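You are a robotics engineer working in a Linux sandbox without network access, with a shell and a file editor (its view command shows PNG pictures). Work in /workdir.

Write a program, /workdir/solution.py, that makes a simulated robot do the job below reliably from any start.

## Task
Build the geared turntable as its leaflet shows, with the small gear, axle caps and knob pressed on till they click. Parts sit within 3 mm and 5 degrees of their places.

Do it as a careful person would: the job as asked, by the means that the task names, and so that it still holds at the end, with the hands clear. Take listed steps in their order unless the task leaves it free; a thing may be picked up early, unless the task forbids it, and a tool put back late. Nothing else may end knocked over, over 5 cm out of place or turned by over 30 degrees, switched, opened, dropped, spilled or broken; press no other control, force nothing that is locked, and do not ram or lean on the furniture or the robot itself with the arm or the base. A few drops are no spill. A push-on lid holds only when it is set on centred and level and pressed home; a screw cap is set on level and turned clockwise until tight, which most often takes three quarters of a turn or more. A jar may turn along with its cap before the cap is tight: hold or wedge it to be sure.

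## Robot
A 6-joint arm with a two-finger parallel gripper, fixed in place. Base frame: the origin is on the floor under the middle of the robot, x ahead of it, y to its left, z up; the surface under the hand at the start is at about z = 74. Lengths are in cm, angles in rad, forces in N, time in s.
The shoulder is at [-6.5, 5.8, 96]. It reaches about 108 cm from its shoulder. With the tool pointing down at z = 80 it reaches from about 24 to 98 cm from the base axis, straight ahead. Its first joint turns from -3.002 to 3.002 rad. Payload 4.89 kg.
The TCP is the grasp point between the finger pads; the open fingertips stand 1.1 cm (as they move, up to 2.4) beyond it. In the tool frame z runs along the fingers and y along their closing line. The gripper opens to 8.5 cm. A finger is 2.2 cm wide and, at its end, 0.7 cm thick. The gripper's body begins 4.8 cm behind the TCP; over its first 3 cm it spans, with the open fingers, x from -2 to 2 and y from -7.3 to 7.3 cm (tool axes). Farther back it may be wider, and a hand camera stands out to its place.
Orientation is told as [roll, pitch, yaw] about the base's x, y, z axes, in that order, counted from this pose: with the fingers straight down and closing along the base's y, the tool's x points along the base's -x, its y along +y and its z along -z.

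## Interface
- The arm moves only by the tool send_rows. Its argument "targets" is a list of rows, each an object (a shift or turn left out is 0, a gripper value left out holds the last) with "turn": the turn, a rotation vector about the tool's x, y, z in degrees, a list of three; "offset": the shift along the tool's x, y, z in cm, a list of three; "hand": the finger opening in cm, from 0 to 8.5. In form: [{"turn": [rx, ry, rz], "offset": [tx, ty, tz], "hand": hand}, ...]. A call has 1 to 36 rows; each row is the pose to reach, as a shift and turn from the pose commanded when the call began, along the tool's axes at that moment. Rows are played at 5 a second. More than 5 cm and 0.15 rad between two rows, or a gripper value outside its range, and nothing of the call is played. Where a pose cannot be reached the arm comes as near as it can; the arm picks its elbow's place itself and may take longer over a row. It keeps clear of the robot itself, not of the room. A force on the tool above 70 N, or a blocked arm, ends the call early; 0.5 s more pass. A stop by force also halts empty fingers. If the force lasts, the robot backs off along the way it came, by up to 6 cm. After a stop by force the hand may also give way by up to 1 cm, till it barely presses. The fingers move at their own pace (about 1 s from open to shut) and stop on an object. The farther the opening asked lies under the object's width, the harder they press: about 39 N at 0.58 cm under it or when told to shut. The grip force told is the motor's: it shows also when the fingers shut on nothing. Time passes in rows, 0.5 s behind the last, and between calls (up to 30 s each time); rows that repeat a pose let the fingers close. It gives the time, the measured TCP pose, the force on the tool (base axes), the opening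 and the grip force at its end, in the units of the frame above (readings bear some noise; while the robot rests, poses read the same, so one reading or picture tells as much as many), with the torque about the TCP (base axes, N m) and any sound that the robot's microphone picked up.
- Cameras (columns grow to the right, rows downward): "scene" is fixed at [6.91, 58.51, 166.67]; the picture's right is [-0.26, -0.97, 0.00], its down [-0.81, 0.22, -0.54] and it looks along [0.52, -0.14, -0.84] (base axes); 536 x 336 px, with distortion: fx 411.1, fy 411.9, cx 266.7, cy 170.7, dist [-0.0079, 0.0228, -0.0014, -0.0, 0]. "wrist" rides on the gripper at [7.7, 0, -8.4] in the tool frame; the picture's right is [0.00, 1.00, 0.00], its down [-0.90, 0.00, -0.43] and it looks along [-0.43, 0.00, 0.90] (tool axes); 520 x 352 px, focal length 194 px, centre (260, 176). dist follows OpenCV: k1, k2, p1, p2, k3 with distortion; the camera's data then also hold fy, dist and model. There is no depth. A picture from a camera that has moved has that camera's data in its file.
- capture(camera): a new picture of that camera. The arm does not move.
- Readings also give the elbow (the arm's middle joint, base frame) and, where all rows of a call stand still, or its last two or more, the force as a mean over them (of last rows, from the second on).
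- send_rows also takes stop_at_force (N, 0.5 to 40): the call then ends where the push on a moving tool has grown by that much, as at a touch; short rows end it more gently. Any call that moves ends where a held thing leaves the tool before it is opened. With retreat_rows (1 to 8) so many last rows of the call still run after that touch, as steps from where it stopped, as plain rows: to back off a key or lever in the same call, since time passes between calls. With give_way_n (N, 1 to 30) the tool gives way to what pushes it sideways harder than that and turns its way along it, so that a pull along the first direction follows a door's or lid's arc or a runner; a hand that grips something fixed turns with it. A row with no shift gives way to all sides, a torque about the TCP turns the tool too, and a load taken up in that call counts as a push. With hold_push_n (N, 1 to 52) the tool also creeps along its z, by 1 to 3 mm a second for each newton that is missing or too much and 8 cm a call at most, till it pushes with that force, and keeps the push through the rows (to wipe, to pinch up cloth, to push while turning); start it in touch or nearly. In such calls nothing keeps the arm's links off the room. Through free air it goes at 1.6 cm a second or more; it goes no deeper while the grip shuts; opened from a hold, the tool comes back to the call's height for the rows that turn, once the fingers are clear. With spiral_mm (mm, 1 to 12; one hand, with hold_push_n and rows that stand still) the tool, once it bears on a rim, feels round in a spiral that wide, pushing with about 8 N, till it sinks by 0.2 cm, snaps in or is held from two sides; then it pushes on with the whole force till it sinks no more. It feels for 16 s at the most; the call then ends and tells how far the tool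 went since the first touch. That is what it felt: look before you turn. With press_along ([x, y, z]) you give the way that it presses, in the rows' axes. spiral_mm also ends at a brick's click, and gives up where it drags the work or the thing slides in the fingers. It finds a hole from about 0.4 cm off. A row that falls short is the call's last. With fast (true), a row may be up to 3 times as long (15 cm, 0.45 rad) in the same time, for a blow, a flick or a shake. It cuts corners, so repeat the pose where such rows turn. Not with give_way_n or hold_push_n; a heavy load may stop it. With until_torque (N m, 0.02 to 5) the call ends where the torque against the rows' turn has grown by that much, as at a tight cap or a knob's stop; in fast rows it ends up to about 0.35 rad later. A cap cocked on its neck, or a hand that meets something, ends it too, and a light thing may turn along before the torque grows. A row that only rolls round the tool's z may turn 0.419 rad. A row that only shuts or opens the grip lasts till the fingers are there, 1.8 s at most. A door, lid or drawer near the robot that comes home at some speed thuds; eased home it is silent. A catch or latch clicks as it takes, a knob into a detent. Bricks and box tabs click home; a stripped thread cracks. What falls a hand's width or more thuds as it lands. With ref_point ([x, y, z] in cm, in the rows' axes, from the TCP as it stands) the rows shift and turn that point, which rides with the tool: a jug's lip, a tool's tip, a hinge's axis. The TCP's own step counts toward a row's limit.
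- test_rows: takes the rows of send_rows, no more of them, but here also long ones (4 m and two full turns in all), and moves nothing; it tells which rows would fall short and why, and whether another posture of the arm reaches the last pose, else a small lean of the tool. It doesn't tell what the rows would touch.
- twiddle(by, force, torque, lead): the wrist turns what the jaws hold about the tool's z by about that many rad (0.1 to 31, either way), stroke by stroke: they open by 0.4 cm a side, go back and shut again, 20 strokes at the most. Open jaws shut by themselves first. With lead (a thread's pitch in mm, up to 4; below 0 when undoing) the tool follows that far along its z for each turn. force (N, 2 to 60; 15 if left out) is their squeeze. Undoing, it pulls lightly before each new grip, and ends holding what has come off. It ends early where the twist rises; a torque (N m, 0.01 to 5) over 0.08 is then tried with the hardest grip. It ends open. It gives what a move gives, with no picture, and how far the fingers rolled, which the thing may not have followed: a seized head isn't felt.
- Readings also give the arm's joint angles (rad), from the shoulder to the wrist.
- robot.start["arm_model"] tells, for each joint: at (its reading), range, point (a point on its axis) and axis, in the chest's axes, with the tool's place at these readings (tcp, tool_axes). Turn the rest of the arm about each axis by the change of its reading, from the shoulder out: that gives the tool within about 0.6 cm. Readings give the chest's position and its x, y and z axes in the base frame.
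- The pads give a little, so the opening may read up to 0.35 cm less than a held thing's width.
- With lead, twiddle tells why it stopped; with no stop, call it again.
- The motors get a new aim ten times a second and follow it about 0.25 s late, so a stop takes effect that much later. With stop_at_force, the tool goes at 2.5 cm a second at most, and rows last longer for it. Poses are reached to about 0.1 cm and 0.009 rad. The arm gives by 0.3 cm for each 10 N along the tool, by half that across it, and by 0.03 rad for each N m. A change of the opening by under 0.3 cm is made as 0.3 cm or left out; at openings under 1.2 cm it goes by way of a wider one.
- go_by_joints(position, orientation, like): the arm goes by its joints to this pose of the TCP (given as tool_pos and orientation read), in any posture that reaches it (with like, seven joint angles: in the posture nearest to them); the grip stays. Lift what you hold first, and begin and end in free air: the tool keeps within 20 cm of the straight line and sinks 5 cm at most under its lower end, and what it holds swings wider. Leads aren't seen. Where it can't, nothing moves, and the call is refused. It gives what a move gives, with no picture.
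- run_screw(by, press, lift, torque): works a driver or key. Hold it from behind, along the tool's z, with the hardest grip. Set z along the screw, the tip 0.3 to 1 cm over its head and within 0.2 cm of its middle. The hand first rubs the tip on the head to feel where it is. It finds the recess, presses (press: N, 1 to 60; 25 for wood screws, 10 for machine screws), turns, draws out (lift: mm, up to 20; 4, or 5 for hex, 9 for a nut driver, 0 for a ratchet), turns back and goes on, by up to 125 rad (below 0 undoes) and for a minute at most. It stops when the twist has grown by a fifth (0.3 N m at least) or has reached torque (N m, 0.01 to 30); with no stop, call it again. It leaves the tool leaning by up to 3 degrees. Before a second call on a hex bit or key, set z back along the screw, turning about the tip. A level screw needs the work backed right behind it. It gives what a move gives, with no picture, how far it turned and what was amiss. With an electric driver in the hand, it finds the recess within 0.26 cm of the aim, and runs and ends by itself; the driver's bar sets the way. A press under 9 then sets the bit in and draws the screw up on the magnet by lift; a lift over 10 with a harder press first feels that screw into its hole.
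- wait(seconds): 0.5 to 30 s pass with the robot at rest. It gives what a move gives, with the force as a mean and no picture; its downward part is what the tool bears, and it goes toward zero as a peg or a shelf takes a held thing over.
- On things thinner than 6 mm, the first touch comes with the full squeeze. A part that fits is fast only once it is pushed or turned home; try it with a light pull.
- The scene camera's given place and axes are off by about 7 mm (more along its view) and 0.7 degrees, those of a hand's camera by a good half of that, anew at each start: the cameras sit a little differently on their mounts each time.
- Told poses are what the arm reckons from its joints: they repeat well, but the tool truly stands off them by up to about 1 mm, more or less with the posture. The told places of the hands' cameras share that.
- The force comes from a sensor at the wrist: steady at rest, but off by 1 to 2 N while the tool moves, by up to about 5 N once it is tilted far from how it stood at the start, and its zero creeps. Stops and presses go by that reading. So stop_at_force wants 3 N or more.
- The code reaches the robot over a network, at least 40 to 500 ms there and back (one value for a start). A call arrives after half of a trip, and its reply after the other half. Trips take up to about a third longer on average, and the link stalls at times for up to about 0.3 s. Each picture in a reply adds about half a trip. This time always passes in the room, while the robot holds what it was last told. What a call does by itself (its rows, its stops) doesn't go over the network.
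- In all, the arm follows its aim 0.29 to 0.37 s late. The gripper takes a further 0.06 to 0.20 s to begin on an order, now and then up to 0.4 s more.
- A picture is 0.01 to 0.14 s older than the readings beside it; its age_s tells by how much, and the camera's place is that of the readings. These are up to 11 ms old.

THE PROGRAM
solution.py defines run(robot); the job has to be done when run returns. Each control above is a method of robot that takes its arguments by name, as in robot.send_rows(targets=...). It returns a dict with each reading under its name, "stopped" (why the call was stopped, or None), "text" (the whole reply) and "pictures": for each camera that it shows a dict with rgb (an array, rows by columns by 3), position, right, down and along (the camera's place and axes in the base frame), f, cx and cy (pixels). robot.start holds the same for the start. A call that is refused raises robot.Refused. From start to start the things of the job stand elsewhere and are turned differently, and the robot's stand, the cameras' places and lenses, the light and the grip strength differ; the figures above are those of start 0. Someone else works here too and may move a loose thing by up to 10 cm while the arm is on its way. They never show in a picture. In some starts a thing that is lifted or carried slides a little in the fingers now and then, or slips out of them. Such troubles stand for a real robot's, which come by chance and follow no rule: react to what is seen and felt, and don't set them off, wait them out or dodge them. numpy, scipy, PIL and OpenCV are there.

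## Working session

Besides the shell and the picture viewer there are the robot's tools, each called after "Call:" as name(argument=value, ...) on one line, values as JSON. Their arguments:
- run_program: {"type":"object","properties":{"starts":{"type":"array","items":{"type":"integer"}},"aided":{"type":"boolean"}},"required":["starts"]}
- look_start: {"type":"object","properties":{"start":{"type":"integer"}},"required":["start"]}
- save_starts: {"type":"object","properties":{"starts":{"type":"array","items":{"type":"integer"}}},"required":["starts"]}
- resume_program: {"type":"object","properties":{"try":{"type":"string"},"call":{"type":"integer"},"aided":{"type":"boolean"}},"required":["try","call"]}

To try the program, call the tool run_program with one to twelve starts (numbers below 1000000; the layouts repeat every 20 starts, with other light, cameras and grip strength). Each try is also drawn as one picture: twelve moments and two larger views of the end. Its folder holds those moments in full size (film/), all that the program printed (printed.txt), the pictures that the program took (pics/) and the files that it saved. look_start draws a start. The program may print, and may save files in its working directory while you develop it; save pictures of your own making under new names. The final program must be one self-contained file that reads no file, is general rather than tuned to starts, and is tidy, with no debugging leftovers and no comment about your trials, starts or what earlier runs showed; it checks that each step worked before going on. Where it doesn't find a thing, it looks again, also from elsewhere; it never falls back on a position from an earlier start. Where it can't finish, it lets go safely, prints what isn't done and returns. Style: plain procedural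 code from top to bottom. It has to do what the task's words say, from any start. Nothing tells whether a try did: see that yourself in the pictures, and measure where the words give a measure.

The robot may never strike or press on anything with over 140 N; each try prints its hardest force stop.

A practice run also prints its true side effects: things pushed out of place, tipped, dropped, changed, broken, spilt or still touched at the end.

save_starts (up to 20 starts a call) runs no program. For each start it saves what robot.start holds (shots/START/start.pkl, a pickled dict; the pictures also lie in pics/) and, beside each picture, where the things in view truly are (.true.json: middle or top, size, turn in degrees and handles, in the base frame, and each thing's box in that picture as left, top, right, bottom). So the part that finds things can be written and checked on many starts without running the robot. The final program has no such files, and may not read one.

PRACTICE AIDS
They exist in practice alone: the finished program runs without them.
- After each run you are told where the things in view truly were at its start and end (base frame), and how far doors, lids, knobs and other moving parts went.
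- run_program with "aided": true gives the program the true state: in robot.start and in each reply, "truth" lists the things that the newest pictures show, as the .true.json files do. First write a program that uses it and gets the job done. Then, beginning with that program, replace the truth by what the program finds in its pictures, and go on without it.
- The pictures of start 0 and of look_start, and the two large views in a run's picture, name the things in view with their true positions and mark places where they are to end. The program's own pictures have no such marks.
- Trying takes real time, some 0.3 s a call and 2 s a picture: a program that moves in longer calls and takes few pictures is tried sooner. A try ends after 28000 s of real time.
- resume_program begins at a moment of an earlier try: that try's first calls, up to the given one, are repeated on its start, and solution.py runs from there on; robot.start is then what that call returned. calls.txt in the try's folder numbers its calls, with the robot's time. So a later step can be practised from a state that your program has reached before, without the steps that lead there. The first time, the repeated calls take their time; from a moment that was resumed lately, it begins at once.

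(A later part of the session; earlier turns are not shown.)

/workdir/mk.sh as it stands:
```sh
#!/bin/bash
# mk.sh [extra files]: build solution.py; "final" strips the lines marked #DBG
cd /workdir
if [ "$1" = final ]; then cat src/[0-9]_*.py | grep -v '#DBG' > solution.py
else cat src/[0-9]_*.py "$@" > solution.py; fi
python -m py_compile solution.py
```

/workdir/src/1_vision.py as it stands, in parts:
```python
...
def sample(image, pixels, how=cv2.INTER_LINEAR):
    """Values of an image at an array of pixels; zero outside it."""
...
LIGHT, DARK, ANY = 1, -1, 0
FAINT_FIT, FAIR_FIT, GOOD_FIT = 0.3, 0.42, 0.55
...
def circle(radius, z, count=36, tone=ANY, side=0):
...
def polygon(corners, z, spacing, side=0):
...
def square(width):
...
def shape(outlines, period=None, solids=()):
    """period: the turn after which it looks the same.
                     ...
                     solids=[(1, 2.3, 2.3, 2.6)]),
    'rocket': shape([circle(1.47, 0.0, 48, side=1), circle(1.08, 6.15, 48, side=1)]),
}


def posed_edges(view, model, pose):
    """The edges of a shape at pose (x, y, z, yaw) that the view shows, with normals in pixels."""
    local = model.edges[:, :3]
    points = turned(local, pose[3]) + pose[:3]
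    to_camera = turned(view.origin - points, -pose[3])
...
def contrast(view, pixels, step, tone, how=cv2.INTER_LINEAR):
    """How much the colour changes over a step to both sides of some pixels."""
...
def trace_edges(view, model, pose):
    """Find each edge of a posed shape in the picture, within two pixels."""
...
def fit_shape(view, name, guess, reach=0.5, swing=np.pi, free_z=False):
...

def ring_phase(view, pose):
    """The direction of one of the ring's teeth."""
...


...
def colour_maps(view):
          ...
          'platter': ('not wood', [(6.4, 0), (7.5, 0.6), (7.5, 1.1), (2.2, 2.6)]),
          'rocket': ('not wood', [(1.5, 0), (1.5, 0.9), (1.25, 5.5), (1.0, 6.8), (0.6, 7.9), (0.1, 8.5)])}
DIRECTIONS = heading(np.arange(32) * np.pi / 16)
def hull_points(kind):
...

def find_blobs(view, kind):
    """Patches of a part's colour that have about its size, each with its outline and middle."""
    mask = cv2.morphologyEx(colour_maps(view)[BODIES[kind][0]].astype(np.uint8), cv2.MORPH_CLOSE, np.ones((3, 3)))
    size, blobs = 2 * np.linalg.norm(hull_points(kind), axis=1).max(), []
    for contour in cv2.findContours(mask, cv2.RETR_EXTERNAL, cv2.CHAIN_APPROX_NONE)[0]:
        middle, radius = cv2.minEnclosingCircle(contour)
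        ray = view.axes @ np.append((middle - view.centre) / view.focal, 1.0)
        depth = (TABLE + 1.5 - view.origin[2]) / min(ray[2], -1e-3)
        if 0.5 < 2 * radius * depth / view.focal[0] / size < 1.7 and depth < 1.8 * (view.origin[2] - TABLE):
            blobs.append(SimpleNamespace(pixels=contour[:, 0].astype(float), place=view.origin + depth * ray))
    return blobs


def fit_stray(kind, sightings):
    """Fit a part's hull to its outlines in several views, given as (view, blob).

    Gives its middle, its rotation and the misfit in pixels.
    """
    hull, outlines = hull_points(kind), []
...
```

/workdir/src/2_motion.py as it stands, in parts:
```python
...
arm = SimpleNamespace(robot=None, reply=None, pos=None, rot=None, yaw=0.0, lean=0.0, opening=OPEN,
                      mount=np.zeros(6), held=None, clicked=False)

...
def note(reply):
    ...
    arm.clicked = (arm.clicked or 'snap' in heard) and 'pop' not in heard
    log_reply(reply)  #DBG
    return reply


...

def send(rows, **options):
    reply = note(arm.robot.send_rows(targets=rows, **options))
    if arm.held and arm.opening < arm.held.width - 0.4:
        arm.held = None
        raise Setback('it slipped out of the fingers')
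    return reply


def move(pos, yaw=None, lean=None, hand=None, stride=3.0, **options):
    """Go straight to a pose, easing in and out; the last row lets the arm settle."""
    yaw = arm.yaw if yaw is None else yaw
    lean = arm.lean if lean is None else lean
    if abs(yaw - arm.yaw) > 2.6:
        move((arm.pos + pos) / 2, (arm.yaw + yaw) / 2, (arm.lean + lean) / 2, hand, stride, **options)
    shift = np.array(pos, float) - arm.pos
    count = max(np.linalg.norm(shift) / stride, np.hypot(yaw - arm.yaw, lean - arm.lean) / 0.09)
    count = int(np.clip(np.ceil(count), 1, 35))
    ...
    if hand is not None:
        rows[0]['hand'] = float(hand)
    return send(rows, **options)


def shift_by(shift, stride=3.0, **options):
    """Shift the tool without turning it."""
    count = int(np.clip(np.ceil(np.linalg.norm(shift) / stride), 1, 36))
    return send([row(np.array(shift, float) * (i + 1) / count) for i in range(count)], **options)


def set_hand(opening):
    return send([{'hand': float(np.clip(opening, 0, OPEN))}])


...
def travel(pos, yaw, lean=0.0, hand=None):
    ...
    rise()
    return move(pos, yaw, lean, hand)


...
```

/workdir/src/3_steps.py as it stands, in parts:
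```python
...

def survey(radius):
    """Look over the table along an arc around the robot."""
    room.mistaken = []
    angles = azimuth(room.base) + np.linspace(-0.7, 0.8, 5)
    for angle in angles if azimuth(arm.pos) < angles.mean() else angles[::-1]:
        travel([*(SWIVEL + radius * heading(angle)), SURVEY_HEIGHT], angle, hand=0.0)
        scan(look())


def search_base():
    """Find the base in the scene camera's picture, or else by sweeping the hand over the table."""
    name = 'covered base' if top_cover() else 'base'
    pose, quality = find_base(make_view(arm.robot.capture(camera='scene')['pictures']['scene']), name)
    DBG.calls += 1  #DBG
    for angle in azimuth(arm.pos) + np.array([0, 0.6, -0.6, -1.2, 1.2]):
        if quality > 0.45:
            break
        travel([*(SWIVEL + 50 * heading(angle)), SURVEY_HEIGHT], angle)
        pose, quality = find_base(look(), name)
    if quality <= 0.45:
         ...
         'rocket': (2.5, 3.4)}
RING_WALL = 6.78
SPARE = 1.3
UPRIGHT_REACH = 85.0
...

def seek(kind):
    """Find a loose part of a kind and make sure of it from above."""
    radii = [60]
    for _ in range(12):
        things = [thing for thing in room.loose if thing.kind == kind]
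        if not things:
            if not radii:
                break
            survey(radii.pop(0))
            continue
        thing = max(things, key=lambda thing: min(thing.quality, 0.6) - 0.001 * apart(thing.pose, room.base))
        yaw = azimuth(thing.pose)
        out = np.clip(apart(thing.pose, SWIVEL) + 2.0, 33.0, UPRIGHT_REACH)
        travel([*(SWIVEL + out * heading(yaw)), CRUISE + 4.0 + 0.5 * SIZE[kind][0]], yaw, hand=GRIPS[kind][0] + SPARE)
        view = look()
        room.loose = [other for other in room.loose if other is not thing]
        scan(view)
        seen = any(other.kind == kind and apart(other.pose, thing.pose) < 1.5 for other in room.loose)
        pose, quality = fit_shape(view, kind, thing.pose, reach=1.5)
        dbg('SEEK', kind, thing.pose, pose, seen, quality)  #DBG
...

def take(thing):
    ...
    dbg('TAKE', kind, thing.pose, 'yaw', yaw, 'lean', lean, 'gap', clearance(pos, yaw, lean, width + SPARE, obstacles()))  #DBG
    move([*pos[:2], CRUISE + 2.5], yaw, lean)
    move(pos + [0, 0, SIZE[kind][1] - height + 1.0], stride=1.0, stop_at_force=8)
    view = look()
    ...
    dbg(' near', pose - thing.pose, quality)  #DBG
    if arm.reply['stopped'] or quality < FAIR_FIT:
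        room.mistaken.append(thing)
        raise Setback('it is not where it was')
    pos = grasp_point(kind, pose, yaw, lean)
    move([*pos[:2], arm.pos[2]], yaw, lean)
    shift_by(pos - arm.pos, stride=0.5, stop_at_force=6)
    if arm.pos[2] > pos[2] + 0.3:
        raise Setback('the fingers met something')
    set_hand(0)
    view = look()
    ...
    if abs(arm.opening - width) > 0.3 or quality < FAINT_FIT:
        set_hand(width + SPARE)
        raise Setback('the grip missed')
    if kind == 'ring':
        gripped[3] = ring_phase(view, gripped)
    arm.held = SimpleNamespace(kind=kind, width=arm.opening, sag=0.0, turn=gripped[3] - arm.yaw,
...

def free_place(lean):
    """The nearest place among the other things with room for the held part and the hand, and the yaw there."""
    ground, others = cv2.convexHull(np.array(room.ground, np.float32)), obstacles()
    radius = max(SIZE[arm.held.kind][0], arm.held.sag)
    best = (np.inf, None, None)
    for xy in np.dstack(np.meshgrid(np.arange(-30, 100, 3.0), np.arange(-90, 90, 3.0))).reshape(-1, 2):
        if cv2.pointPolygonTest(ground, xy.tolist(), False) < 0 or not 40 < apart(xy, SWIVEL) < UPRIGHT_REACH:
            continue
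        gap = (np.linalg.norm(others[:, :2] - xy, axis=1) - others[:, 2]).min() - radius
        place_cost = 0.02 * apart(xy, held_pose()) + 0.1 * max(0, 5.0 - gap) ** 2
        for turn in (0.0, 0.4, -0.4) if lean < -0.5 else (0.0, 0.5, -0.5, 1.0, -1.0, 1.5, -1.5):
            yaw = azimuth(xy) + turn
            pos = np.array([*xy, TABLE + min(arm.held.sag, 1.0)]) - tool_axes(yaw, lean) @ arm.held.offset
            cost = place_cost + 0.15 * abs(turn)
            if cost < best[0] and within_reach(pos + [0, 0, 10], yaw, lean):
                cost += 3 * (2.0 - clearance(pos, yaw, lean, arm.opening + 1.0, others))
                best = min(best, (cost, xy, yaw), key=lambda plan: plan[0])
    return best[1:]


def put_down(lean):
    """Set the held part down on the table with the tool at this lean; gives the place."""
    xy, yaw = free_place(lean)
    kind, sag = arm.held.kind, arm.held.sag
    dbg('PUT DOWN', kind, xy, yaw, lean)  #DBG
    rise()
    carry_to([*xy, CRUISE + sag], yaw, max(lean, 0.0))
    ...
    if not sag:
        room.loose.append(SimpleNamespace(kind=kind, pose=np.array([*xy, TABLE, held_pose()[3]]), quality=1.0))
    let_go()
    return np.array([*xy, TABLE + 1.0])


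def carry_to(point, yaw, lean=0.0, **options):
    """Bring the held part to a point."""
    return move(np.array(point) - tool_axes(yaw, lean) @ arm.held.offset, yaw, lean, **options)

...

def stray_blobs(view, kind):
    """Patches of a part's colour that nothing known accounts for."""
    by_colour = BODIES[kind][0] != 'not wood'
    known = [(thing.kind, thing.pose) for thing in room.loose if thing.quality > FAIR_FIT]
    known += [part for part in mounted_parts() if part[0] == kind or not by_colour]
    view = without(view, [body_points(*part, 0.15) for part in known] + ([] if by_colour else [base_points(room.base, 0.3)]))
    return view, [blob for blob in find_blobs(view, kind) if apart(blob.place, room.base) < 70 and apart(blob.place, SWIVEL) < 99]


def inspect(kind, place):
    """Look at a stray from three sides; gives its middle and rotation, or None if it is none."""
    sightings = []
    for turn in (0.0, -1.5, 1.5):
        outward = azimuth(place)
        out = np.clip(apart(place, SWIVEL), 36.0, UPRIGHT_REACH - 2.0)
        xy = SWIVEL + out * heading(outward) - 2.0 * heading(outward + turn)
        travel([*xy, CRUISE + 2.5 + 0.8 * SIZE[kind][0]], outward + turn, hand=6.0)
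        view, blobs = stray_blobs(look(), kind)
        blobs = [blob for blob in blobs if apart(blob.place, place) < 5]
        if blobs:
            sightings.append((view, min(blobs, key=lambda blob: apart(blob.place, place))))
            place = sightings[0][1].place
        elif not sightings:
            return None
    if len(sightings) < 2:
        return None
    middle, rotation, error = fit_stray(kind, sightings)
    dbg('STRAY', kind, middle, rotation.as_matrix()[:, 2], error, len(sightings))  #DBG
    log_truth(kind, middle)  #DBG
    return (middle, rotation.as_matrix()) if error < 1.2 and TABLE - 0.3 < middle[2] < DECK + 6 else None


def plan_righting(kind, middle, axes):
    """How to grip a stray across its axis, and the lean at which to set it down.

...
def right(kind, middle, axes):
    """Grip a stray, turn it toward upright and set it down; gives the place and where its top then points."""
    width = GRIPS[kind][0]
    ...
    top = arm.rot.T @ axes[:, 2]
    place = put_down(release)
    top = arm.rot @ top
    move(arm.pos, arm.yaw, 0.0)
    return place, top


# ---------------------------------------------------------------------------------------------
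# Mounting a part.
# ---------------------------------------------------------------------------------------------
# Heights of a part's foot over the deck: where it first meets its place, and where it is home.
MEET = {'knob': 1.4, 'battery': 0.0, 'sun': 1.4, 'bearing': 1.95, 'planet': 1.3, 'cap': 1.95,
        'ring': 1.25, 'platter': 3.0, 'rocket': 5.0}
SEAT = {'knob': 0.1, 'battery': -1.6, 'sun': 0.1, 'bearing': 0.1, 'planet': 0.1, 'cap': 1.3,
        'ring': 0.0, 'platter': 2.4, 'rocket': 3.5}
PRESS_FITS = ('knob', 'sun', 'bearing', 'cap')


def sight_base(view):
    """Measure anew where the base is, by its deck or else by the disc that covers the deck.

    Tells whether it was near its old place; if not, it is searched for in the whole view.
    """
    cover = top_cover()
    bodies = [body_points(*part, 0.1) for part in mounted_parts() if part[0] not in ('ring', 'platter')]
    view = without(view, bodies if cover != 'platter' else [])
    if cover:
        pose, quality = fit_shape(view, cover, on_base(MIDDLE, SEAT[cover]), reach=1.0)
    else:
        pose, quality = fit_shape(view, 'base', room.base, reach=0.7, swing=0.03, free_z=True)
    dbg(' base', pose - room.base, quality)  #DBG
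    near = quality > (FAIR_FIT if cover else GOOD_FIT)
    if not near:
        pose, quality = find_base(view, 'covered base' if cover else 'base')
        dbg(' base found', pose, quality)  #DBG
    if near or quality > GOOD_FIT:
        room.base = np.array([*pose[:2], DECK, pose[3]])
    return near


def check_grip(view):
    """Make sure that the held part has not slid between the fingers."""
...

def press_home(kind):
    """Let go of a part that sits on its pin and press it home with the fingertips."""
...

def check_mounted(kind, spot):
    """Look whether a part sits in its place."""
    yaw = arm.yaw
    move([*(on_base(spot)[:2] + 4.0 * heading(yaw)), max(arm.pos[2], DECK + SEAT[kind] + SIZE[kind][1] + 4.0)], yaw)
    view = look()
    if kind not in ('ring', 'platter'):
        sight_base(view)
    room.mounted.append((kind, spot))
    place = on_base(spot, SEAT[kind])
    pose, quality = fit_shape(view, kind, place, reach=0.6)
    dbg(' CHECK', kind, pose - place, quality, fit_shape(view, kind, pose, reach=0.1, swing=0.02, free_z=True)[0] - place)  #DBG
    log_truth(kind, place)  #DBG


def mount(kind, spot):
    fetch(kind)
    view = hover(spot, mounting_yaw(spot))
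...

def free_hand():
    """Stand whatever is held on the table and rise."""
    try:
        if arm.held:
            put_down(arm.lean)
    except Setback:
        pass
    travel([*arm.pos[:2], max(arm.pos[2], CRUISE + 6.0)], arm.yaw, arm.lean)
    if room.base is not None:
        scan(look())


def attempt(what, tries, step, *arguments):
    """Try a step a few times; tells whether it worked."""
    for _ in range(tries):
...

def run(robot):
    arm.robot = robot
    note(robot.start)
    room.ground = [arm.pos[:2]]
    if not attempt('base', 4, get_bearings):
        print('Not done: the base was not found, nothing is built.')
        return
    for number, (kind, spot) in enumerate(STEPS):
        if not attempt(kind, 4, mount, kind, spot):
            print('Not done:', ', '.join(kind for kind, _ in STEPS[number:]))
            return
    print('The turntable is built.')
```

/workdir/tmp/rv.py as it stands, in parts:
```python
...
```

```bash
cd /workdir/tmp; python - <<'E'
from rv import *
import glob,re
ims=[]
for run in ('017_start8',):
    for n in (63,64,65):
        try: v=rv(run,n)
        except Exception as e: continue
        ims.append(cv2.resize(zoom(v,[73.8,5.8,78.2],half=70),(330,330)))
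L=open('/workdir/runs/016_start9/log.txt').read().split('\n')
i=[k for k,l in enumerate(L) if l.startswith('SEEK rocket')][-1]
ns=[int(re.search(r'picture (\d+)',l).group(1)) for l in L[i-4:] if 'picture' in l]
print(ns)
for n in ns[1:4]:
    v=rv('016_start9',n); ims.append(cv2.resize(athand(v,z=3,half=110),(330,330)))
while len(ims)<6: ims.append(ims[-1]*0)
cv2.imwrite('o.png',np.vstack([np.hstack(ims[:3]),np.hstack(ims[3:6])]))
E
```

```text
[81, 82, 83, 84, 85]
```

View /workdir/tmp/o.png

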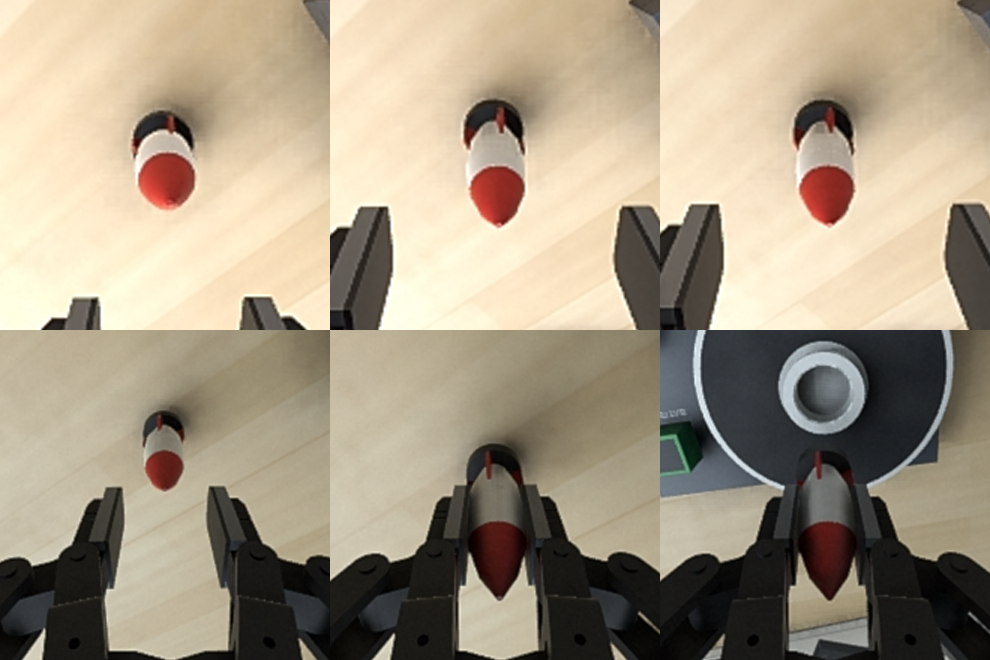

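```bash
cd /workdir; grep -h -B1 -A3 "left the tool" runs/01[4-7]*/log.txt | cut -c1-230 | head -40; cd tmp; cat > t_mark.py <<'E'
from rv import *
import glob,re,collections
MARKS={'knob':s.circle(1.0,1.82,36,s.LIGHT),'battery':s.polygon(s.square(2.4),4.0,0.2),'cap':s.circle(0.4,1.0,24,s.DARK),
 'planet':s.circle(1.1,1.1,36),'sun':s.circle(0.32,2.1,24,s.DARK)}
def mark(v,kind,pose):
    e=s.trace_edges(v,s.shape([MARKS[kind]]),pose)
    if len(e.points)<5: return np.nan
    a,b=(s.sample(v.rgb,e.found+w*1.5*e.across) for w in (-1,1))
    ch=np.log(a+10)-np.log(b+10)
    c=np.where(e.tone==0,np.abs(ch).max(1),e.tone*ch.mean(1))
    return np.median(c)
out=collections.defaultdict(list)
for run in sorted(glob.glob('/workdir/runs/01[56]_*')):
    r=run.split('/')[-1]; L=open(run+'/log.txt').read().split('\n'); n=None
    for l in L:
        m=re.match(r'   picture (\d+)',l)
        if m: n=int(m.group(1))
        m=re.match(r'SEEK (\w+) \[.*?\] \[(.*?)\] (\w+) ([\d.]+)',l)
        if m: kind=m.group(1); pose=np.array(m.group(2).split(),float)
        if m and kind in MARKS and float(m.group(4))>0.5: out[kind,'seek'].append(mark(rv(r,n),kind,pose))
        m=re.match(r' near \[(.*?)\] ([\d.]+)',l)
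        if m and kind in MARKS: out[kind,'near'].append(mark(rv(r,n),kind,pose+np.array(m.group(1).split(),float)))
for k in sorted(out): print(k,len(out[k]),np.nanpercentile(out[k],[0,10,50,90,100]))
for kind,ns,X in (('cap',(18,19,20,21),[38.87,23.92]),('knob',(37,38,39,40),[53.97,39.16]),('planet',(48,49,50,51),[44.97,14.96]),('sun',(56,57,58),[37.87,34.97]),('cap',(15,16,17),[38.88,23.8]),('battery',(26,27,28),[41.9,32.8]),('knob',(34,35,36),[45,35.9])):
    for n in ns:
        v=rv('017_start8',n); p,q=s.fit_shape(v,kind,[*X,74,0],reach=.5); print(kind,n,p[:2]-X,round(q,2),round(mark(v,kind,p),2))
E
python t_mark.py
```

```text
 gripped [-0.015 -0.021  0.   ] -0.016426756293012046 0.8214285714285714 w 3.0
   . 167.1 [89.33, 14.71, 88.5] [-0.003, -0.002, 0.166] F [-0.2, 0.1, -0.3] T [-0.02, -0.04, 0.0] w 0.0 31.4 {'stopped': 'stopped in row 5: the held thing left the tool; the commanded pose is now the measured one'}
SETBACK battery it slipped out of the fingers
   . 171.5 [53.39, -15.93, 104.07] [0.002, -0.002, -0.323] F [-0.1, 0.1, 0.5] T [-0.01, -0.02, 0.01] w 0.0 33.2 
   picture 32 call 93
--
 gripped [ 0.003 -0.021  0.   ] -0.0009585627672863278 0.8587570621468926 w 4.84
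   . 456.2 [28.33, 56.59, 85.79] [-0.002, -0.004, 1.124] F [0.5, -0.3, -0.3] T [0.04, 0.05, -0.02] w 1.27 1.5 {'stopped': 'stopped in row 5: the held thing left the tool; the commanded pose is now the measured one'}
SETBACK planet it slipped out of the fingers
   . 457.6 [28.3, 56.56, 86.19] [-0.002, -0.002, 1.124] F [0.3, -0.9, -0.1] T [0.12, 0.02, -0.02] w 0.0 32.8 
   . 459.1 [28.34, 56.59, 89.68] [-0.002, -0.002, 1.124] F [0.7, -0.2, -0.3] T [0.02, 0.07, -0.02] w 0.0 32.5 
--
   . 495.1 [79.28, 42.36, 86.14] [0.002, -0.003, 0.513] F [-0.2, -0.6, -0.2] T [0.1, -0.03, -0.04] w 4.84 37.8 
   . 496.9 [76.46, 32.67, 86.12] [0.003, -0.003, 0.278] F [-0.6, 0.7, 0.6] T [-0.1, -0.09, -0.03] w 1.4 0.6 {'stopped': 'stopped in row 5: the held thing left the tool; the commanded pose is now the measured one', 'heard': 'thud'}
SETBACK planet it slipped out of the fingers
   . 498.4 [76.45, 32.63, 89.76] [0.002, -0.003, 0.278] F [-0.5, 0.1, 0.0] T [-0.01, -0.07, -0.03] w 0.0 28.0 
   picture 60 call 241
--
   . 645.5 [57.43, 20.24, 86.3] [0.004, -0.002, 0.373] F [-0.8, 0.1, 0.0] T [0.0, -0.1, -0.04] w 1.57 38.9 
   . 647.7 [74.74, 8.44, 86.25] [0.005, 0.002, 0.349] F [-1.2, -0.3, 0.5] T [0.04, -0.17, -0.03] w 0.0 31.3 {'stopped': 'stopped in row 8: the held thing left the tool; the commanded pose is now the measured one'}
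SETBACK cap it slipped out of the fingers
   . 649.2 [74.76, 8.41, 89.67] [0.005, 0.0, 0.349] F [-0.8, -0.1, 0.3] T [0.04, -0.11, -0.03] w 0.0 31.5 
   picture 79 call 317
--
 PRESS 42 -0.04999999999999716 None
   . 322.4 [57.95, 26.15, 83.67] [0.002, -0.002, 0.464] F [-0.4, -0.1, -0.2] T [0.01, -0.06, -0.02] w 1.15 0.1 {'stopped': 'stopped in row 3: the held thing left the tool; the commanded pose is now the measured one'}
   . 323.8 [61.78, 28.04, 83.72] [0.002, -0.002, 0.464] F [-0.7, -0.1, -0.2] T [0.03, -0.11, -0.01] w 1.15 0.1 
   picture 40 call 169
 base [ 0.01   0.004 -0.004  0.   ] 0.9608695652173913
--
PUT DOWN battery [42. 33.] 0.7419472680059175 -1.0836283646077352
   . 269.8 [41.06, 32.04, 86.98] [0.005, -0.501, 0.742] F [0.0, 0.3, -0.2] T [-0.03, -0.01, 0.02] w 0.0 30.8 {'stopped': 'stopped in row 5: the held thing left the tool; the commanded pose is now the measured one'}
SETBACK battery it slipped out of the fingers
   . 271.0 [41.07, 32.04, 89.7] [0.005, -0.503, 0.742] F [-0.1, 0.3, -0.2] T [-0.01, -0.04, -0.01] w 0.0 30.9 
   picture 29 call 111Traceback (most recent call last):
  File "/workdir/tmp/t_mark.py", line 22, in <module>
    if m and kind in MARKS: out[kind,'near'].append(mark(rv(r,n),kind,pose+np.array(m.group(1).split(),float)))
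             ^^^^
NameError: name 'kind' is not defined
```

```bash
cd /workdir/tmp; grep -h -m2 "^SEEK\|^ near" ../runs/015_start0/log.txt ../runs/016_start1/log.txt; sed -i 's/runs\/01\[56\]_/runs\/016_/' t_mark.py; python t_mark.py
```

```text
SEEK knob [62.578 21.938 74.     0.   ] [62.547 21.975 74.     0.   ] {'knob': (array([62.547, 21.975, 74.   ,  0.   ]), 1.0), 'bearing': (array([62.271, 21.728, 74.   ,  0.   ]), 0.2625)}
 near [-0.019 -0.035  0.     0.   ] 0.9861111111111112
SEEK knob [71.246  9.244 74.     0.   ] [71.289  9.251 74.     0.   ] True 0.9861111111111112
 near [-0.018  0.006  0.     0.   ] 0.9861111111111112
('battery', 'near') 10 [0.509 0.515 0.701 0.827 1.017]
('battery', 'seek') 10 [0.723 0.725 0.786 0.915 0.939]
('cap', 'near') 27 [-0.     0.005  0.021  0.044  0.056]
('cap', 'seek') 27 [-0.03  -0.005  0.18   0.349  0.527]
('knob', 'near') 8 [0.619 0.925 1.111 1.165 1.18 ]
('knob', 'seek') 8 [0.233 0.36  0.64  0.677 0.694]
('planet', 'near') 28 [0.025 0.033 0.045 0.056 0.067]
('planet', 'seek') 28 [0.025 0.028 0.039 0.057 0.199]
('sun', 'near') 10 [0.014 0.018 0.027 0.035 0.038]
('sun', 'seek') 10 [0.002 0.003 0.01  0.036 0.039]
cap 18 [-0.064  0.062] 0.92 1.69
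cap 19 [-0.025  0.009] 0.96 2.07
cap 20 [-0.059  0.094] 1.0 1.32
cap 21 [0.003 0.074] 0.98 1.51
knob 37 [-0.001 -0.006] 0.82 -0.3
knob 38 [ 0.019 -0.008] 0.82 -0.17
knob 39 [ 0.003 -0.015] 0.82 -0.23
knob 40 [0.06  0.007] 0.75 -0.32
planet 48 [0.245 0.053] 0.41 1.21
planet 49 [ 0.205 -0.212] 0.44 1.59
planet 50 [-0.046  0.091] 0.5 0.96
planet 51 [0.348 0.018] 0.32 2.14
sun 56 [0.299 0.455] 0.56 0.13
sun 57 [ 0.335 -0.199] 0.57 0.02
sun 58 [-0.33   0.313] 0.6 0.1
cap 15 [0.017 0.182] 0.46 0.06
cap 16 [ 0.018 -0.026] 0.52 0.38
cap 17 [-0.172  0.059] 0.62 0.25
battery 26 [0.009 0.2  ] 0.38 0.89
battery 27 [-0.181  0.705] 0.38 0.59
battery 28 [ 0.131 -0.672] 0.41 0.46
knob 34 [-0.135 -0.024] 0.46 0.02
knob 35 [-0.511  0.53 ] 0.43 -0.13
knob 36 [ 0.016 -0.098] 0.29 0.09
```

```bash
cd /workdir/tmp; cat > t_chk.py <<'E'
from rv import *
import glob,re,collections
out=collections.defaultdict(list)
for run in sorted(glob.glob('/workdir/runs/01[56]_*')):
    r=run.split('/')[-1]; L=open(run+'/log.txt').read().split('\n'); n=None; prev=None
    for l in L:
        m=re.match(r'   picture (\d+)',l)
        if m: n=int(m.group(1))
        if l.startswith(' CHECK'):
            v=rv(r,n); s.room.base=v.d['base']; k=len(v.d['mounted'])
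            for tag,j in (('there',k),('absent',k+1)):
                if j>=len(s.STEPS): continue
                kind,spot=s.STEPS[j]; place=s.on_base(spot,s.SEAT[kind])
                p,q=s.fit_shape(v,kind,place,reach=.6)
                out[kind,tag].append((q,s.apart(p,place), q*(s.apart(p,place)<.3)))
for k in sorted(out):
    a=np.array(out[k]); print(k,len(a),'q',np.percentile(a[:,2],[0,10,50,90,100]),'d',np.percentile(a[:,1],[50,100]))
E
python t_chk.py
```

```text
('battery', 'absent') 14 q [0. 0. 0. 0. 0.] d [0.583 0.869]
('battery', 'there') 14 q [0.    0.801 0.887 0.996 1.   ] d [0.063 0.488]
('bearing', 'absent') 42 q [0.    0.    0.225 0.312 0.388] d [0.236 0.562]
('bearing', 'there') 41 q [0.    0.688 0.787 0.838 0.863] d [0.059 0.319]
('cap', 'absent') 39 q [0.    0.    0.    0.271 0.45 ] d [0.377 0.684]
('cap', 'there') 38 q [0.625 0.66  0.812 0.908 0.958] d [0.028 0.199]
('knob', 'there') 14 q [0.    0.699 0.861 0.885 0.889] d [0.051 0.334]
('planet', 'absent') 39 q [0.    0.    0.144 0.198 0.247] d [0.223 0.498]
('planet', 'there') 39 q [0.644 0.657 0.684 0.711 0.724] d [0.054 0.151]
('platter', 'absent') 12 q [0. 0. 0. 0. 0.] d [0.827 0.948]
('platter', 'there') 12 q [0.    0.979 0.985 0.999 1.   ] d [0.065 0.542]
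('ring', 'absent') 12 q [0.    0.    0.    0.    0.153] d [0.653 0.912]
('ring', 'there') 12 q [0.49  0.527 0.583 0.637 0.649] d [0.096 0.17 ]
('rocket', 'absent') 12 q [0.    0.    0.377 0.442 0.447] d [0.243 0.634]
('rocket', 'there') 12 q [0.649 0.713 0.77  0.892 0.895] d [0.066 0.279]
('sun', 'absent') 14 q [0. 0. 0. 0. 0.] d [0.574 0.929]
('sun', 'there') 14 q [0.674 0.727 0.764 0.796 0.831] d [0.033 0.096]
```

```bash
cd /workdir; cp -r src tmp/src_v2
cd tmp; cat > e1.py <<'E'
from ed import *
# ---- vision
sub(V,"""def ring_phase(view, pose):""",'''def upturned(view, kind, pose):
    """Whether a part that stands flat shows its underside."""
    if kind not in MARKS:
        return False
    mark, on_top, least = MARKS[kind]
    edges = trace_edges(view, mark, pose)
    if not len(edges.points):
        return False
    inner, outer = (np.log(sample(view.rgb, edges.found + way * edges.across).clip(0) + 10) for way in (-1.5, 1.5))
    change = np.where(edges.tone == ANY, np.abs(inner - outer).max(1), edges.tone * (inner - outer).mean(1))
    return (np.median(change) > least) != on_top


def ring_phase(view, pose):''')
sub(V,"""    'rocket': shape([circle(1.47, 0.0, 48, side=1), circle(1.08, 6.15, 48, side=1)]),
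}
""","""    'rocket': shape([circle(1.47, 0.0, 48, side=1), circle(1.08, 6.15, 48, side=1)]),
}
# What only one face of a part has: its outline, whether that face is the top, its least contrast.
MARKS = {'knob': (shape([circle(1.0, 1.8, 36, LIGHT)]), True, 0.05),
         'battery': (shape([polygon(square(2.4), 4.0, 0.2)]), True, 0.25),
         'planet': (shape([circle(1.1, 1.1)]), False, 0.5),
         'cap': (shape([circle(0.4, 1.0, 24, DARK)]), False, 0.85)}
""")
sub(V,"""'rocket': ('not wood', [(1.5, 0), (1.5, 0.9), (1.25, 5.5), (1.0, 6.8), (0.6, 7.9), (0.1, 8.5)])}""",
      """'rocket': ('red', [(1.15, 0.9), (1.1, 6.2), (0.9, 7.0), (0.55, 7.8), (0.1, 8.5)])}""")
redo(V,'find_blobs','''
def find_blobs(view, kind):
    """Patches of a part's colour that have about its size; the rocket's are its nose and fins."""
    mask = colour_maps(view)[BODIES[kind][0]].astype(np.uint8)
    mask = cv2.morphologyEx(mask, cv2.MORPH_OPEN, np.ones((2, 2))) & mask if kind == 'rocket' else mask
    height = view.origin[2] - TABLE
    bridge = int(4.5 * view.focal[0] / height) if kind == 'rocket' else 3
    _, labels, boxes, _ = cv2.connectedComponentsWithStats(cv2.dilate(mask, np.ones((bridge, bridge))))
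    size, blobs = 2 * np.linalg.norm(hull_points(kind), axis=1).max(), []
    for label in 1 + np.nonzero(boxes[1:, cv2.CC_STAT_AREA] > 40)[0]:
        pixels = cv2.convexHull(cv2.findNonZero(mask * (labels == label)))[:, 0].astype(np.float32)
        middle, radius = cv2.minEnclosingCircle(pixels)
        ray = view.axes @ np.append((middle - view.centre) / view.focal, 1.0)
        depth = (1.5 - height) / min(ray[2], -1e-3)
        if 0.4 < 2 * radius * depth / view.focal[0] / size < 1.8 and depth < 1.8 * height:
            blobs.append(SimpleNamespace(pixels=pixels, place=view.origin + depth * ray))
    return blobs
''')
# ---- motion
sub(M,"held=None, clicked=False)","held=None, clicked=False, lost_at=None)")
redo(M,'send','''
def send(rows, **options):
    """Play rows, and notice if the held part slips."""
    reply = note(arm.robot.send_rows(targets=rows, **options))
    if arm.held and (arm.opening < arm.held.width - 0.4 or cut_short()):
        note(arm.robot.wait(seconds=1.0))
        arm.held.width, arm.held.sag = arm.opening, arm.held.sag + 1.0
        if arm.opening < 0.4:
            arm.held, arm.lost_at = None, arm.pos
        raise Setback('it slipped in the fingers' if arm.held else 'it slipped out of the fingers')
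    return reply


def cut_short():
    return 'left the tool' in str(arm.reply['stopped'])
''')
sub(M,"""        rows[0]['hand'] = float(hand)
    return send(rows, **options)
""","""        rows[0]['hand'] = float(hand)
    send(rows, **options)
    if cut_short():
        move(pos, yaw, lean, hand, stride, **options)
""")
sub(M,"    return move(pos, yaw, lean, hand)\n","    move(pos, yaw, lean, hand)\n")
sub(M,"    return send([row(np","    send([row(np")
sub(M,"    return send([{'hand'","    send([{'hand'")
sub(M,"    reply = note(arm.robot.send_rows","    note(arm.robot.send_rows")
sub(M,"""'it slipped out of the fingers')
    return reply
""","""'it slipped out of the fingers')
""")
sub(M,"""    log_reply(reply)  #DBG
    return reply
""","""    log_reply(reply)  #DBG
""")
# ---- steps
redo(S,'survey','''
def survey(radius):
    """Look over the table along an arc around the robot; gives the views."""
    room.mistaken, views = [], []
    angles = azimuth(room.base) + np.linspace(-0.7, 0.8, 5)
    for angle in angles if azimuth(arm.pos) < angles.mean() else angles[::-1]:
        travel([*(SWIVEL + radius * heading(angle)), SURVEY_HEIGHT], angle, hand=0.0)
        views.append(look())
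        scan(views[-1])
    return views


def look_over(place, height, opening, turn=0.0):
    """A view of a place from above, with the TCP at some height over the table."""
    yaw = azimuth(place)
    xy = SWIVEL + np.clip(apart(place, SWIVEL), 33.0, UPRIGHT_REACH - 1.0) * heading(yaw)
    travel([*(xy + heading(yaw + turn)), TABLE + height], yaw + turn, hand=opening)
    return look()
''')
redo(S,'seek','''
def seek(kind):
    """One of the listed parts of a kind, made sure of from above; None if there is none."""
    for _ in range(8):
        things = [thing for thing in room.loose if thing.kind == kind]
        if not things:
            break
        thing = max(things, key=lambda thing: min(thing.quality, 0.6) - 0.001 * apart(thing.pose, room.base))
        view = look_over(thing.pose, 13.7 + 0.5 * SIZE[kind][0], GRIPS[kind][0] + SPARE)
        room.loose = [other for other in room.loose if other is not thing]
        scan(view)
        seen = any(other.kind == kind and apart(other.pose, thing.pose) < 1.5 for other in room.loose)
        pose, quality = fit_shape(view, kind, thing.pose, reach=1.5)
        dbg('SEEK', kind, thing.pose, pose, seen, quality)  #DBG
        if quality > (FAINT_FIT if seen else GOOD_FIT):
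            room.loose = [other for other in room.loose if apart(other.pose, pose) > SIZE[kind][0]]
            return SimpleNamespace(kind=kind, pose=pose, inspected=False)
    return None
''')
sub(S,"""    move([*pos[:2], CRUISE + 2.5], yaw, lean)
    move(pos + [0, 0, SIZE""","""    travel([*pos[:2], CRUISE + 2.5], yaw, lean, width + SPARE)
    move(pos + [0, 0, SIZE""")
sub(S,"""    if arm.reply['stopped'] or quality < FAIR_FIT:
        room.mistaken.append(thing)
        raise Setback('it is not where it was')
""","""    doubtful = quality < CLOSE_FITS.get(kind, 0.5) or upturned(view, kind, pose)
    if arm.reply['stopped'] or quality < FAINT_FIT or (doubtful and not thing.inspected):
        room.mistaken.append(thing)
        arm.lost_at = thing.pose[:3]
        raise Setback('it does not stand where it was seen')
""")
sub(S,"""RING_WALL = 6.78
""","""# The fit of an upright part from close by is at least so good, or 0.5 for the other kinds.
CLOSE_FITS = {'cap': 0.72, 'bearing': FAIR_FIT, 'ring': FAIR_FIT}
RING_WALL = 6.78
""")
sub(S,"""    if arm.pos[2] > pos[2] + 0.3:
        raise""","""    if arm.pos[2] > pos[2] + 0.3:
        arm.lost_at = pose[:3]
        raise""")
sub(S,"""        set_hand(width + SPARE)
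        raise Setback('the grip missed')
    if kind == 'ring'""","""        set_hand(width + SPARE)
        arm.lost_at = pose[:3]
        raise Setback('the grip missed')
    if kind == 'ring'""")
redo(S,'free_place','''
def free_place(lean):
    """A near place among the other things with room for the held part and the hand, and the yaw there."""
    ground, others = cv2.convexHull(np.array(room.ground, np.float32)), obstacles()
    radius = max(SIZE[arm.held.kind][0], arm.held.sag)
    best = (np.inf, None, None)
    for xy in np.dstack(np.meshgrid(np.arange(-30, 100, 2.0), np.arange(-90, 90, 2.0))).reshape(-1, 2):
        if cv2.pointPolygonTest(ground, xy.tolist(), False) < 0 or not 35 < apart(xy, SWIVEL) < UPRIGHT_REACH:
            continue
        gap = (np.linalg.norm(others[:, :2] - xy, axis=1) - others[:, 2]).min() - radius
        place_cost = 0.02 * apart(xy, held_pose()) + 0.1 * max(0, 5.0 - gap) ** 2 + 20 * max(0, 1.0 - gap)
        for turn in np.array([0, 1, -1, 2, -2, 3, -3]) * (0.2 if lean < -0.5 else 0.5):
            yaw = azimuth(xy) + turn
            pos = np.array([*xy, TABLE + min(arm.held.sag, 1.0)]) - tool_axes(yaw, lean) @ arm.held.offset
            cost = place_cost + 0.15 * abs(turn)
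            if cost < best[0] and within_reach(pos + [0, 0, 10], yaw, lean):
                wrist = pos - 25.0 * tool_axes(yaw, lean)[:, 2]
                outside = max(0, -cv2.pointPolygonTest(ground, wrist[:2].tolist(), True)) * (lean < -0.5)
                room_left = clearance(pos, yaw, lean, arm.opening + 1.0, others)
                cost += 2.0 - room_left + 20 * max(0, 0.5 - room_left) + 0.3 * outside
                best = min(best, (cost, xy, yaw), key=lambda plan: plan[0])
    if best[1] is None:
        raise Setback('there is no room to set it down')
    dbg(' place cost', best[0])  #DBG
    return best[1:]
''')
sub(S,"""        room.loose.append(SimpleNamespace(kind=kind, pose=np.array([*xy, TABLE, held_pose()[3]]), quality=1.0))
    let_go()
    return np.array([*xy, TABLE + 1.0])
""","""        room.loose.append(SimpleNamespace(kind=kind, pose=np.array([*xy, TABLE, held_pose()[3]]), quality=1.0))
    else:
        arm.lost_at = np.array([*xy, TABLE])
    let_go()
""")
sub(S,"with the tool at this lean; gives the place.\"\"\"","with the tool at this lean.\"\"\"")
sub(S,"    return move(np.array(point)","    move(np.array(point)")
redo(S,'fetch','')
redo(S,'stray_blobs','''
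def stray_blobs(view, kind):
    """Patches of a part's colour that nothing known accounts for, and the view without the known things."""
    by_colour = BODIES[kind][0] != 'not wood'
    known = [(thing.kind, thing.pose) for thing in room.loose if thing.quality > GOOD_FIT] + mounted_parts()
    bodies = [body_points(*part, 0.15) for part in known if part[0] == kind or not by_colour]
    view = without(view, bodies + ([] if by_colour else [base_points(room.base, 0.3)]))
    blobs = find_blobs(view, kind)
    return [blob for blob in blobs if apart(blob.place, room.base) < 70 and apart(blob.place, SWIVEL) < 99], view


def search_deck(view, kind):
    """The pose of a dark part that stands flat on the dark deck, found by its edges; or None."""
    view = without(view, [body_points(*part, 0.1) for part in mounted_parts()])
    guesses = [on_base((x, y)) for x in np.arange(-6.5, 14, 2.9) for y in np.arange(-6.5, 7, 2.6)]
    fits = [fit_shape(view, kind, guess, reach=1.6) for guess in guesses]
    pins = [on_base(spot) for spot in (*AXLES, MIDDLE, KNOB_SHAFT, BAY)]
    fits = [fit for fit in fits if min(apart(fit[0], pin) for pin in pins) > 1.2]
    pose, quality = max(fits, key=lambda fit: fit[1], default=(None, 0.0))
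    dbg('DECK SEARCH', kind, pose, quality)  #DBG
    return pose if quality > 0.5 else None
''')
redo(S,'inspect','''
def inspect(kind, place):
    """Look at a stray from three sides; gives its middle, its axes and a view, or None if it is none."""
    sightings = []
    for turn in (0.0, -1.5, 1.5):
        blobs, view = stray_blobs(look_over(place, 12.2 + 0.8 * max(SIZE[kind]), 6.0, turn), kind)
        blobs = [blob for blob in blobs if apart(blob.place, place) < 5 + SIZE[kind][0]]
        if blobs:
            sightings.append((view, min(blobs, key=lambda blob: apart(blob.place, place))))
            place = sightings[0][1].place
        elif not sightings:
            return None
    if len(sightings) < 2:
        return None
    middle, rotation, error = fit_stray(kind, sightings)
    dbg('STRAY', kind, middle, rotation.as_matrix()[:, 2], error, len(sightings))  #DBG
    log_truth(kind, middle)  #DBG
    if error > (1.8 if kind == 'rocket' else 1.2) or not TABLE - 0.3 < middle[2] < DECK + 10:
        return None
    axes = rotation.as_matrix()
    if np.hypot(*axes[:2, 2]) * SIZE[kind][0] < 0.45 and abs(axes[2, 2]) > 0.8:
        way = np.sign(axes[2, 2])
        axes = Rotation.from_euler('z', np.arctan2(axes[1, 0], axes[0, 0])).as_matrix() * [1, way, way]
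    return middle, axes, sightings[0][0]
''')
sub(S,"""turn it toward upright and set it down; gives the place and where its top then points.""","""turn it toward upright and set it on the table; gives where its top then points.""")
sub(S,"""    place = put_down(release)
    top = arm.rot @ top
    move(arm.pos, arm.yaw, 0.0)
    return place, top
""","""    put_down(release)
    top = arm.rot @ top
    move(arm.pos, arm.yaw, 0.0)
    return top


def stand_up(kind, place):
    \"\"\"Turn a stray until it stands upright on the table; gives it, or None if there is none.\"\"\"
    top = np.array([0.0, 0.0, 1.0])
    for _ in range(6):
        found = inspect(kind, place)
        if found is None:
            return None
        middle, axes, view = found
        if axes[:, 2] @ top < 0 and kind not in ('sun', 'platter', 'rocket'):
            axes = axes * [1, -1, -1]
        if abs(axes[2, 2]) > 0.8 and middle[2] < TABLE + SIZE[kind][1] / 2 + 0.7:
            pose, quality = fit_shape(view, kind, [*middle[:2], TABLE, 0.0])
            if kind in (*MARKS, 'bearing') and (axes[2, 2] < 0) != upturned(view, kind, pose):
                axes = axes * [1, -1, -1]
            dbg(' flat', pose, quality, axes[2, 2])  #DBG
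            if axes[2, 2] > 0 and quality > FAINT_FIT:
                return SimpleNamespace(kind=kind, pose=pose, inspected=True)
        arm.lost_at = middle
        top = right(kind, middle, axes)
        place = arm.lost_at
    raise Setback('it will not stand upright')


def retrieve(kind, views, near):
    \"\"\"Stand up a stray that some views show, trying the nearest patches first; None if there is none.\"\"\"
    places = [blob.place for view in views for blob in stray_blobs(view, kind)[0]]
    for _ in range(5):
        if not places:
            break
        place = min(places, key=lambda place: apart(place, near))
        places = [other for other in places if apart(other, place) > 3.0]
        thing = stand_up(kind, place)
        if thing:
            return thing
    return None


def find_lost(kind, near):
    \"\"\"Look for a part that got away, around where that happened and on the base; None if it isn't there.\"\"\"
    thing = retrieve(kind, [look_over(near, 22.0, 0.0)], near)
    for turn in (0.0, 1.7):
        if thing or apart(near, room.base) > 30:
            break
        view = look_over(on_base((3.5, 0.0)), 17.0 + 0.5 * SIZE[kind][1], 0.0, turn)
        sight_base(view)
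        pose = search_deck(view, kind) if kind in ('knob', 'bearing') else None
        if pose is None:
            thing = retrieve(kind, [view], near)
        else:
            right(kind, pose[:3] + [0, 0, SIZE[kind][1] / 2], np.eye(3))
            thing = stand_up(kind, arm.lost_at)
    return thing


def locate(kind):
    \"\"\"An upright part of a kind on the table: the one that got away, a listed one, or any that a search finds.\"\"\"
    thing = seek(kind) if arm.lost_at is None else find_lost(kind, arm.lost_at)
    arm.lost_at = None
    thing = thing or seek(kind)
    for radius in (50, 68, 38):
        if not thing:
            views = survey(radius)
            thing = seek(kind) or retrieve(kind, views, room.base)
    thing = thing or find_lost(kind, room.base)
    arm.lost_at = None
    if not thing:
        raise Setback('none is to be found')
    return thing


def fetch(kind):
    \"\"\"Take a part with the tool upright; one that needs a leaning tool is first stood nearer.\"\"\"
    take(locate(kind))
    if arm.lean > 0.07:
        put_down(arm.lean)
        take(locate(kind))
    if arm.lean > 0.07:
        raise Setback('it cannot be taken from above')
""")
redo(S,'press_home','''
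def press_home(kind, foot):
    """Press a part that sits on its pin home with the fingertips, in rising steps of force."""
    top = DECK + SEAT[kind] + SIZE[kind][1]
    opening = 1.2 if kind == 'bearing' else 0.0
    move([*foot[:2], foot[2] + SIZE[kind][1] + 0.9 + tip_length(opening)], stride=1.0)
    set_hand(opening)
    shift_by([0, 0, top + tip_length(opening) - 0.4 - arm.pos[2]], stride=0.2, stop_at_force=4)
    dbg(' ON TOP', arm.pos[2] - tip_length(opening) - top, arm.reply['stopped'])  #DBG
    home = False
    for force in (15, 24, 33, 42, 52):
        if home or arm.pos[2] - tip_length(opening) < top - 0.3:
            break
        send([{}] * 8, hold_push_n=force, give_way_n=2)
        over = arm.pos[2] - tip_length(opening) - top
        dbg(' PRESS', force, over, arm.reply.get('heard'))  #DBG
        home = -0.3 < over < 0.15 and (arm.clicked or kind == 'bearing' or force == 52)
    rise()
    if not home:
        arm.lost_at = foot[:3]
        raise Setback('it does not go home')


def look_at_place(kind, spot, turn):
    """A slanting view of a place on the base, which is measured anew."""
    yaw = arm.yaw + turn * np.sign(azimuth(room.base) - arm.yaw)
    height = max(arm.pos[2], CRUISE + 2.5, DECK + SEAT[kind] + SIZE[kind][1] + 4.0)
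    travel([*(on_base(spot)[:2] + 4.0 * heading(yaw)), height], yaw)
    view = look()
    if kind not in ('ring', 'platter'):
        sight_base(view)
    return view


def pose_on_pin(kind, spot):
    """The pose of a part that sits somewhere on its pin, or None."""
    view = look_at_place(kind, spot, 0.0)
    places = [on_base(spot, height) for height in np.linspace(SEAT[kind], MEET[kind], 5)]
    pose, quality = max((fit_shape(view, kind, place, reach=0.15) for place in places), key=lambda fit: fit[1])
    dbg(' ON PIN?', pose - places[0], quality)  #DBG
    if quality < GOOD_FIT or apart(pose, places[0]) > 0.3 or upturned(view, kind, pose):
        return None
    return on_base(spot, MEET[kind])
''')
redo(S,'check_mounted','''
def check_mounted(kind, spot):
    """Make sure that a part sits in its place, looking from another side if need be."""
    large = kind in ('ring', 'platter')
    for turn in (0.0, 1.3, 1.3):
        view = look_at_place(kind, spot, turn)
        place = on_base(spot, SEAT[kind])
        pose, quality = fit_shape(view, kind, place, reach=0.6)
        dbg(' CHECK', kind, pose - place, quality)  #DBG
        log_truth(kind, place)  #DBG
        if quality > (FAINT_FIT if large else 0.48) and apart(pose, place) < (0.8 if large else 0.35):
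            room.mounted.append((kind, spot))
            return
    arm.lost_at = place[:3]
    raise Setback('it is not seen in its place')
''')
redo(S,'mount','''
def set_in(kind, spot):
    """Fetch a part, set it into its place and let go; gives its pose."""
    fetch(kind)
    view = hover(spot, mounting_yaw(spot))
    place = on_base(spot, SEAT[kind])
    yaw = mounting_yaw(spot, *required_turn(view, spot))
    if abs(yaw - arm.yaw) > 0.3:
        carry_to([*place[:2], CRUISE], yaw)
    insert(place, yaw)
    pose, arm.held = held_pose(), None
    set_hand(arm.opening + 1.0)
    return pose


def mount(kind, spot):
    foot = None
    if kind in PRESS_FITS and arm.lost_at is not None and apart(arm.lost_at, on_base(spot)) < 3.0:
        foot = pose_on_pin(kind, spot)
    if foot is None:
        foot = set_in(kind, spot)
    if kind in PRESS_FITS:
        press_home(kind, foot)
    check_mounted(kind, spot)
    arm.lost_at = None
''')
redo(S,'free_hand','''
def free_hand():
    """Stand whatever is held on the table, rise and look what has changed."""
    for _ in range(3):
        try:
            if arm.held:
                put_down(arm.lean)
            move([*arm.pos[:2], max(arm.pos[2], CRUISE + 7.0)], stride=2.0)
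            if room.base is not None and arm.lost_at is None:
                scan(look())
            return
        except (Setback, arm.robot.Refused) as reason:
            print(f'Freeing the hand: {reason}')
''')
redo(S,'run','''
def run(robot):
    arm.robot = robot
    note(robot.start)
    room.ground = [arm.pos[:2]]
    if not attempt('base', 5, get_bearings):
        print('Not done: the base was not found, nothing is built.')
        return
    for number, (kind, spot) in enumerate(STEPS):
        if not attempt(kind, 7, mount, kind, spot):
            print('Not done:', ', '.join(kind for kind, _ in STEPS[number:]))
            return
    shift_by([0, 0, 8.0])
    print('The turntable is built.')
''')
E
python e1.py && cd .. && ./mk.sh tmp/dbg.py && echo ok; grep -n "SETBACK" runs/01[56]*/log.txt | cut -c1-110
```

```text
ok
runs/015_start4/log.txt:230:SETBACK bearing none is to be found on the table
runs/015_start4/log.txt:394:SETBACK bearing none is to be found on the table
runs/015_start4/log.txt:414:SETBACK bearing none is to be found on the table
runs/015_start4/log.txt:442:SETBACK bearing none is to be found on the table
runs/015_start5/log.txt:495:SETBACK cap it is not where it was
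runs/015_start6/log.txt:14:SETBACK base the base is not where it was
runs/015_start6/log.txt:31:SETBACK base the views of the base disagree
runs/016_start1/log.txt:138:SETBACK battery it does not go in
runs/016_start1/log.txt:456:SETBACK cap it is not where it was
runs/016_start10/log.txt:467:SETBACK cap it is not where it was
runs/016_start11/log.txt:352:SETBACK planet it slipped out of the fingers
runs/016_start12/log.txt:200:SETBACK bearing it is not where it was
runs/016_start13/log.txt:121:SETBACK sun it slid between the fingers
runs/016_start13/log.txt:149:SETBACK sun it slid between the fingers
runs/016_start13/log.txt:567:SETBACK ring it is not where it was
runs/016_start2/log.txt:365:SETBACK planet it slid between the fingers
runs/016_start2/log.txt:391:SETBACK planet it slipped out of the fingers
runs/016_start2/log.txt:413:SETBACK planet it slid between the fingers
runs/016_start2/log.txt:513:SETBACK cap it slipped out of the fingers
runs/016_start2/log.txt:573:SETBACK cap none is to be found on the table
runs/016_start2/log.txt:592:SETBACK cap none is to be found on the table
runs/016_start2/log.txt:611:SETBACK cap none is to be found on the table
runs/016_start2/log.txt:630:SETBACK cap none is to be found on the table
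```

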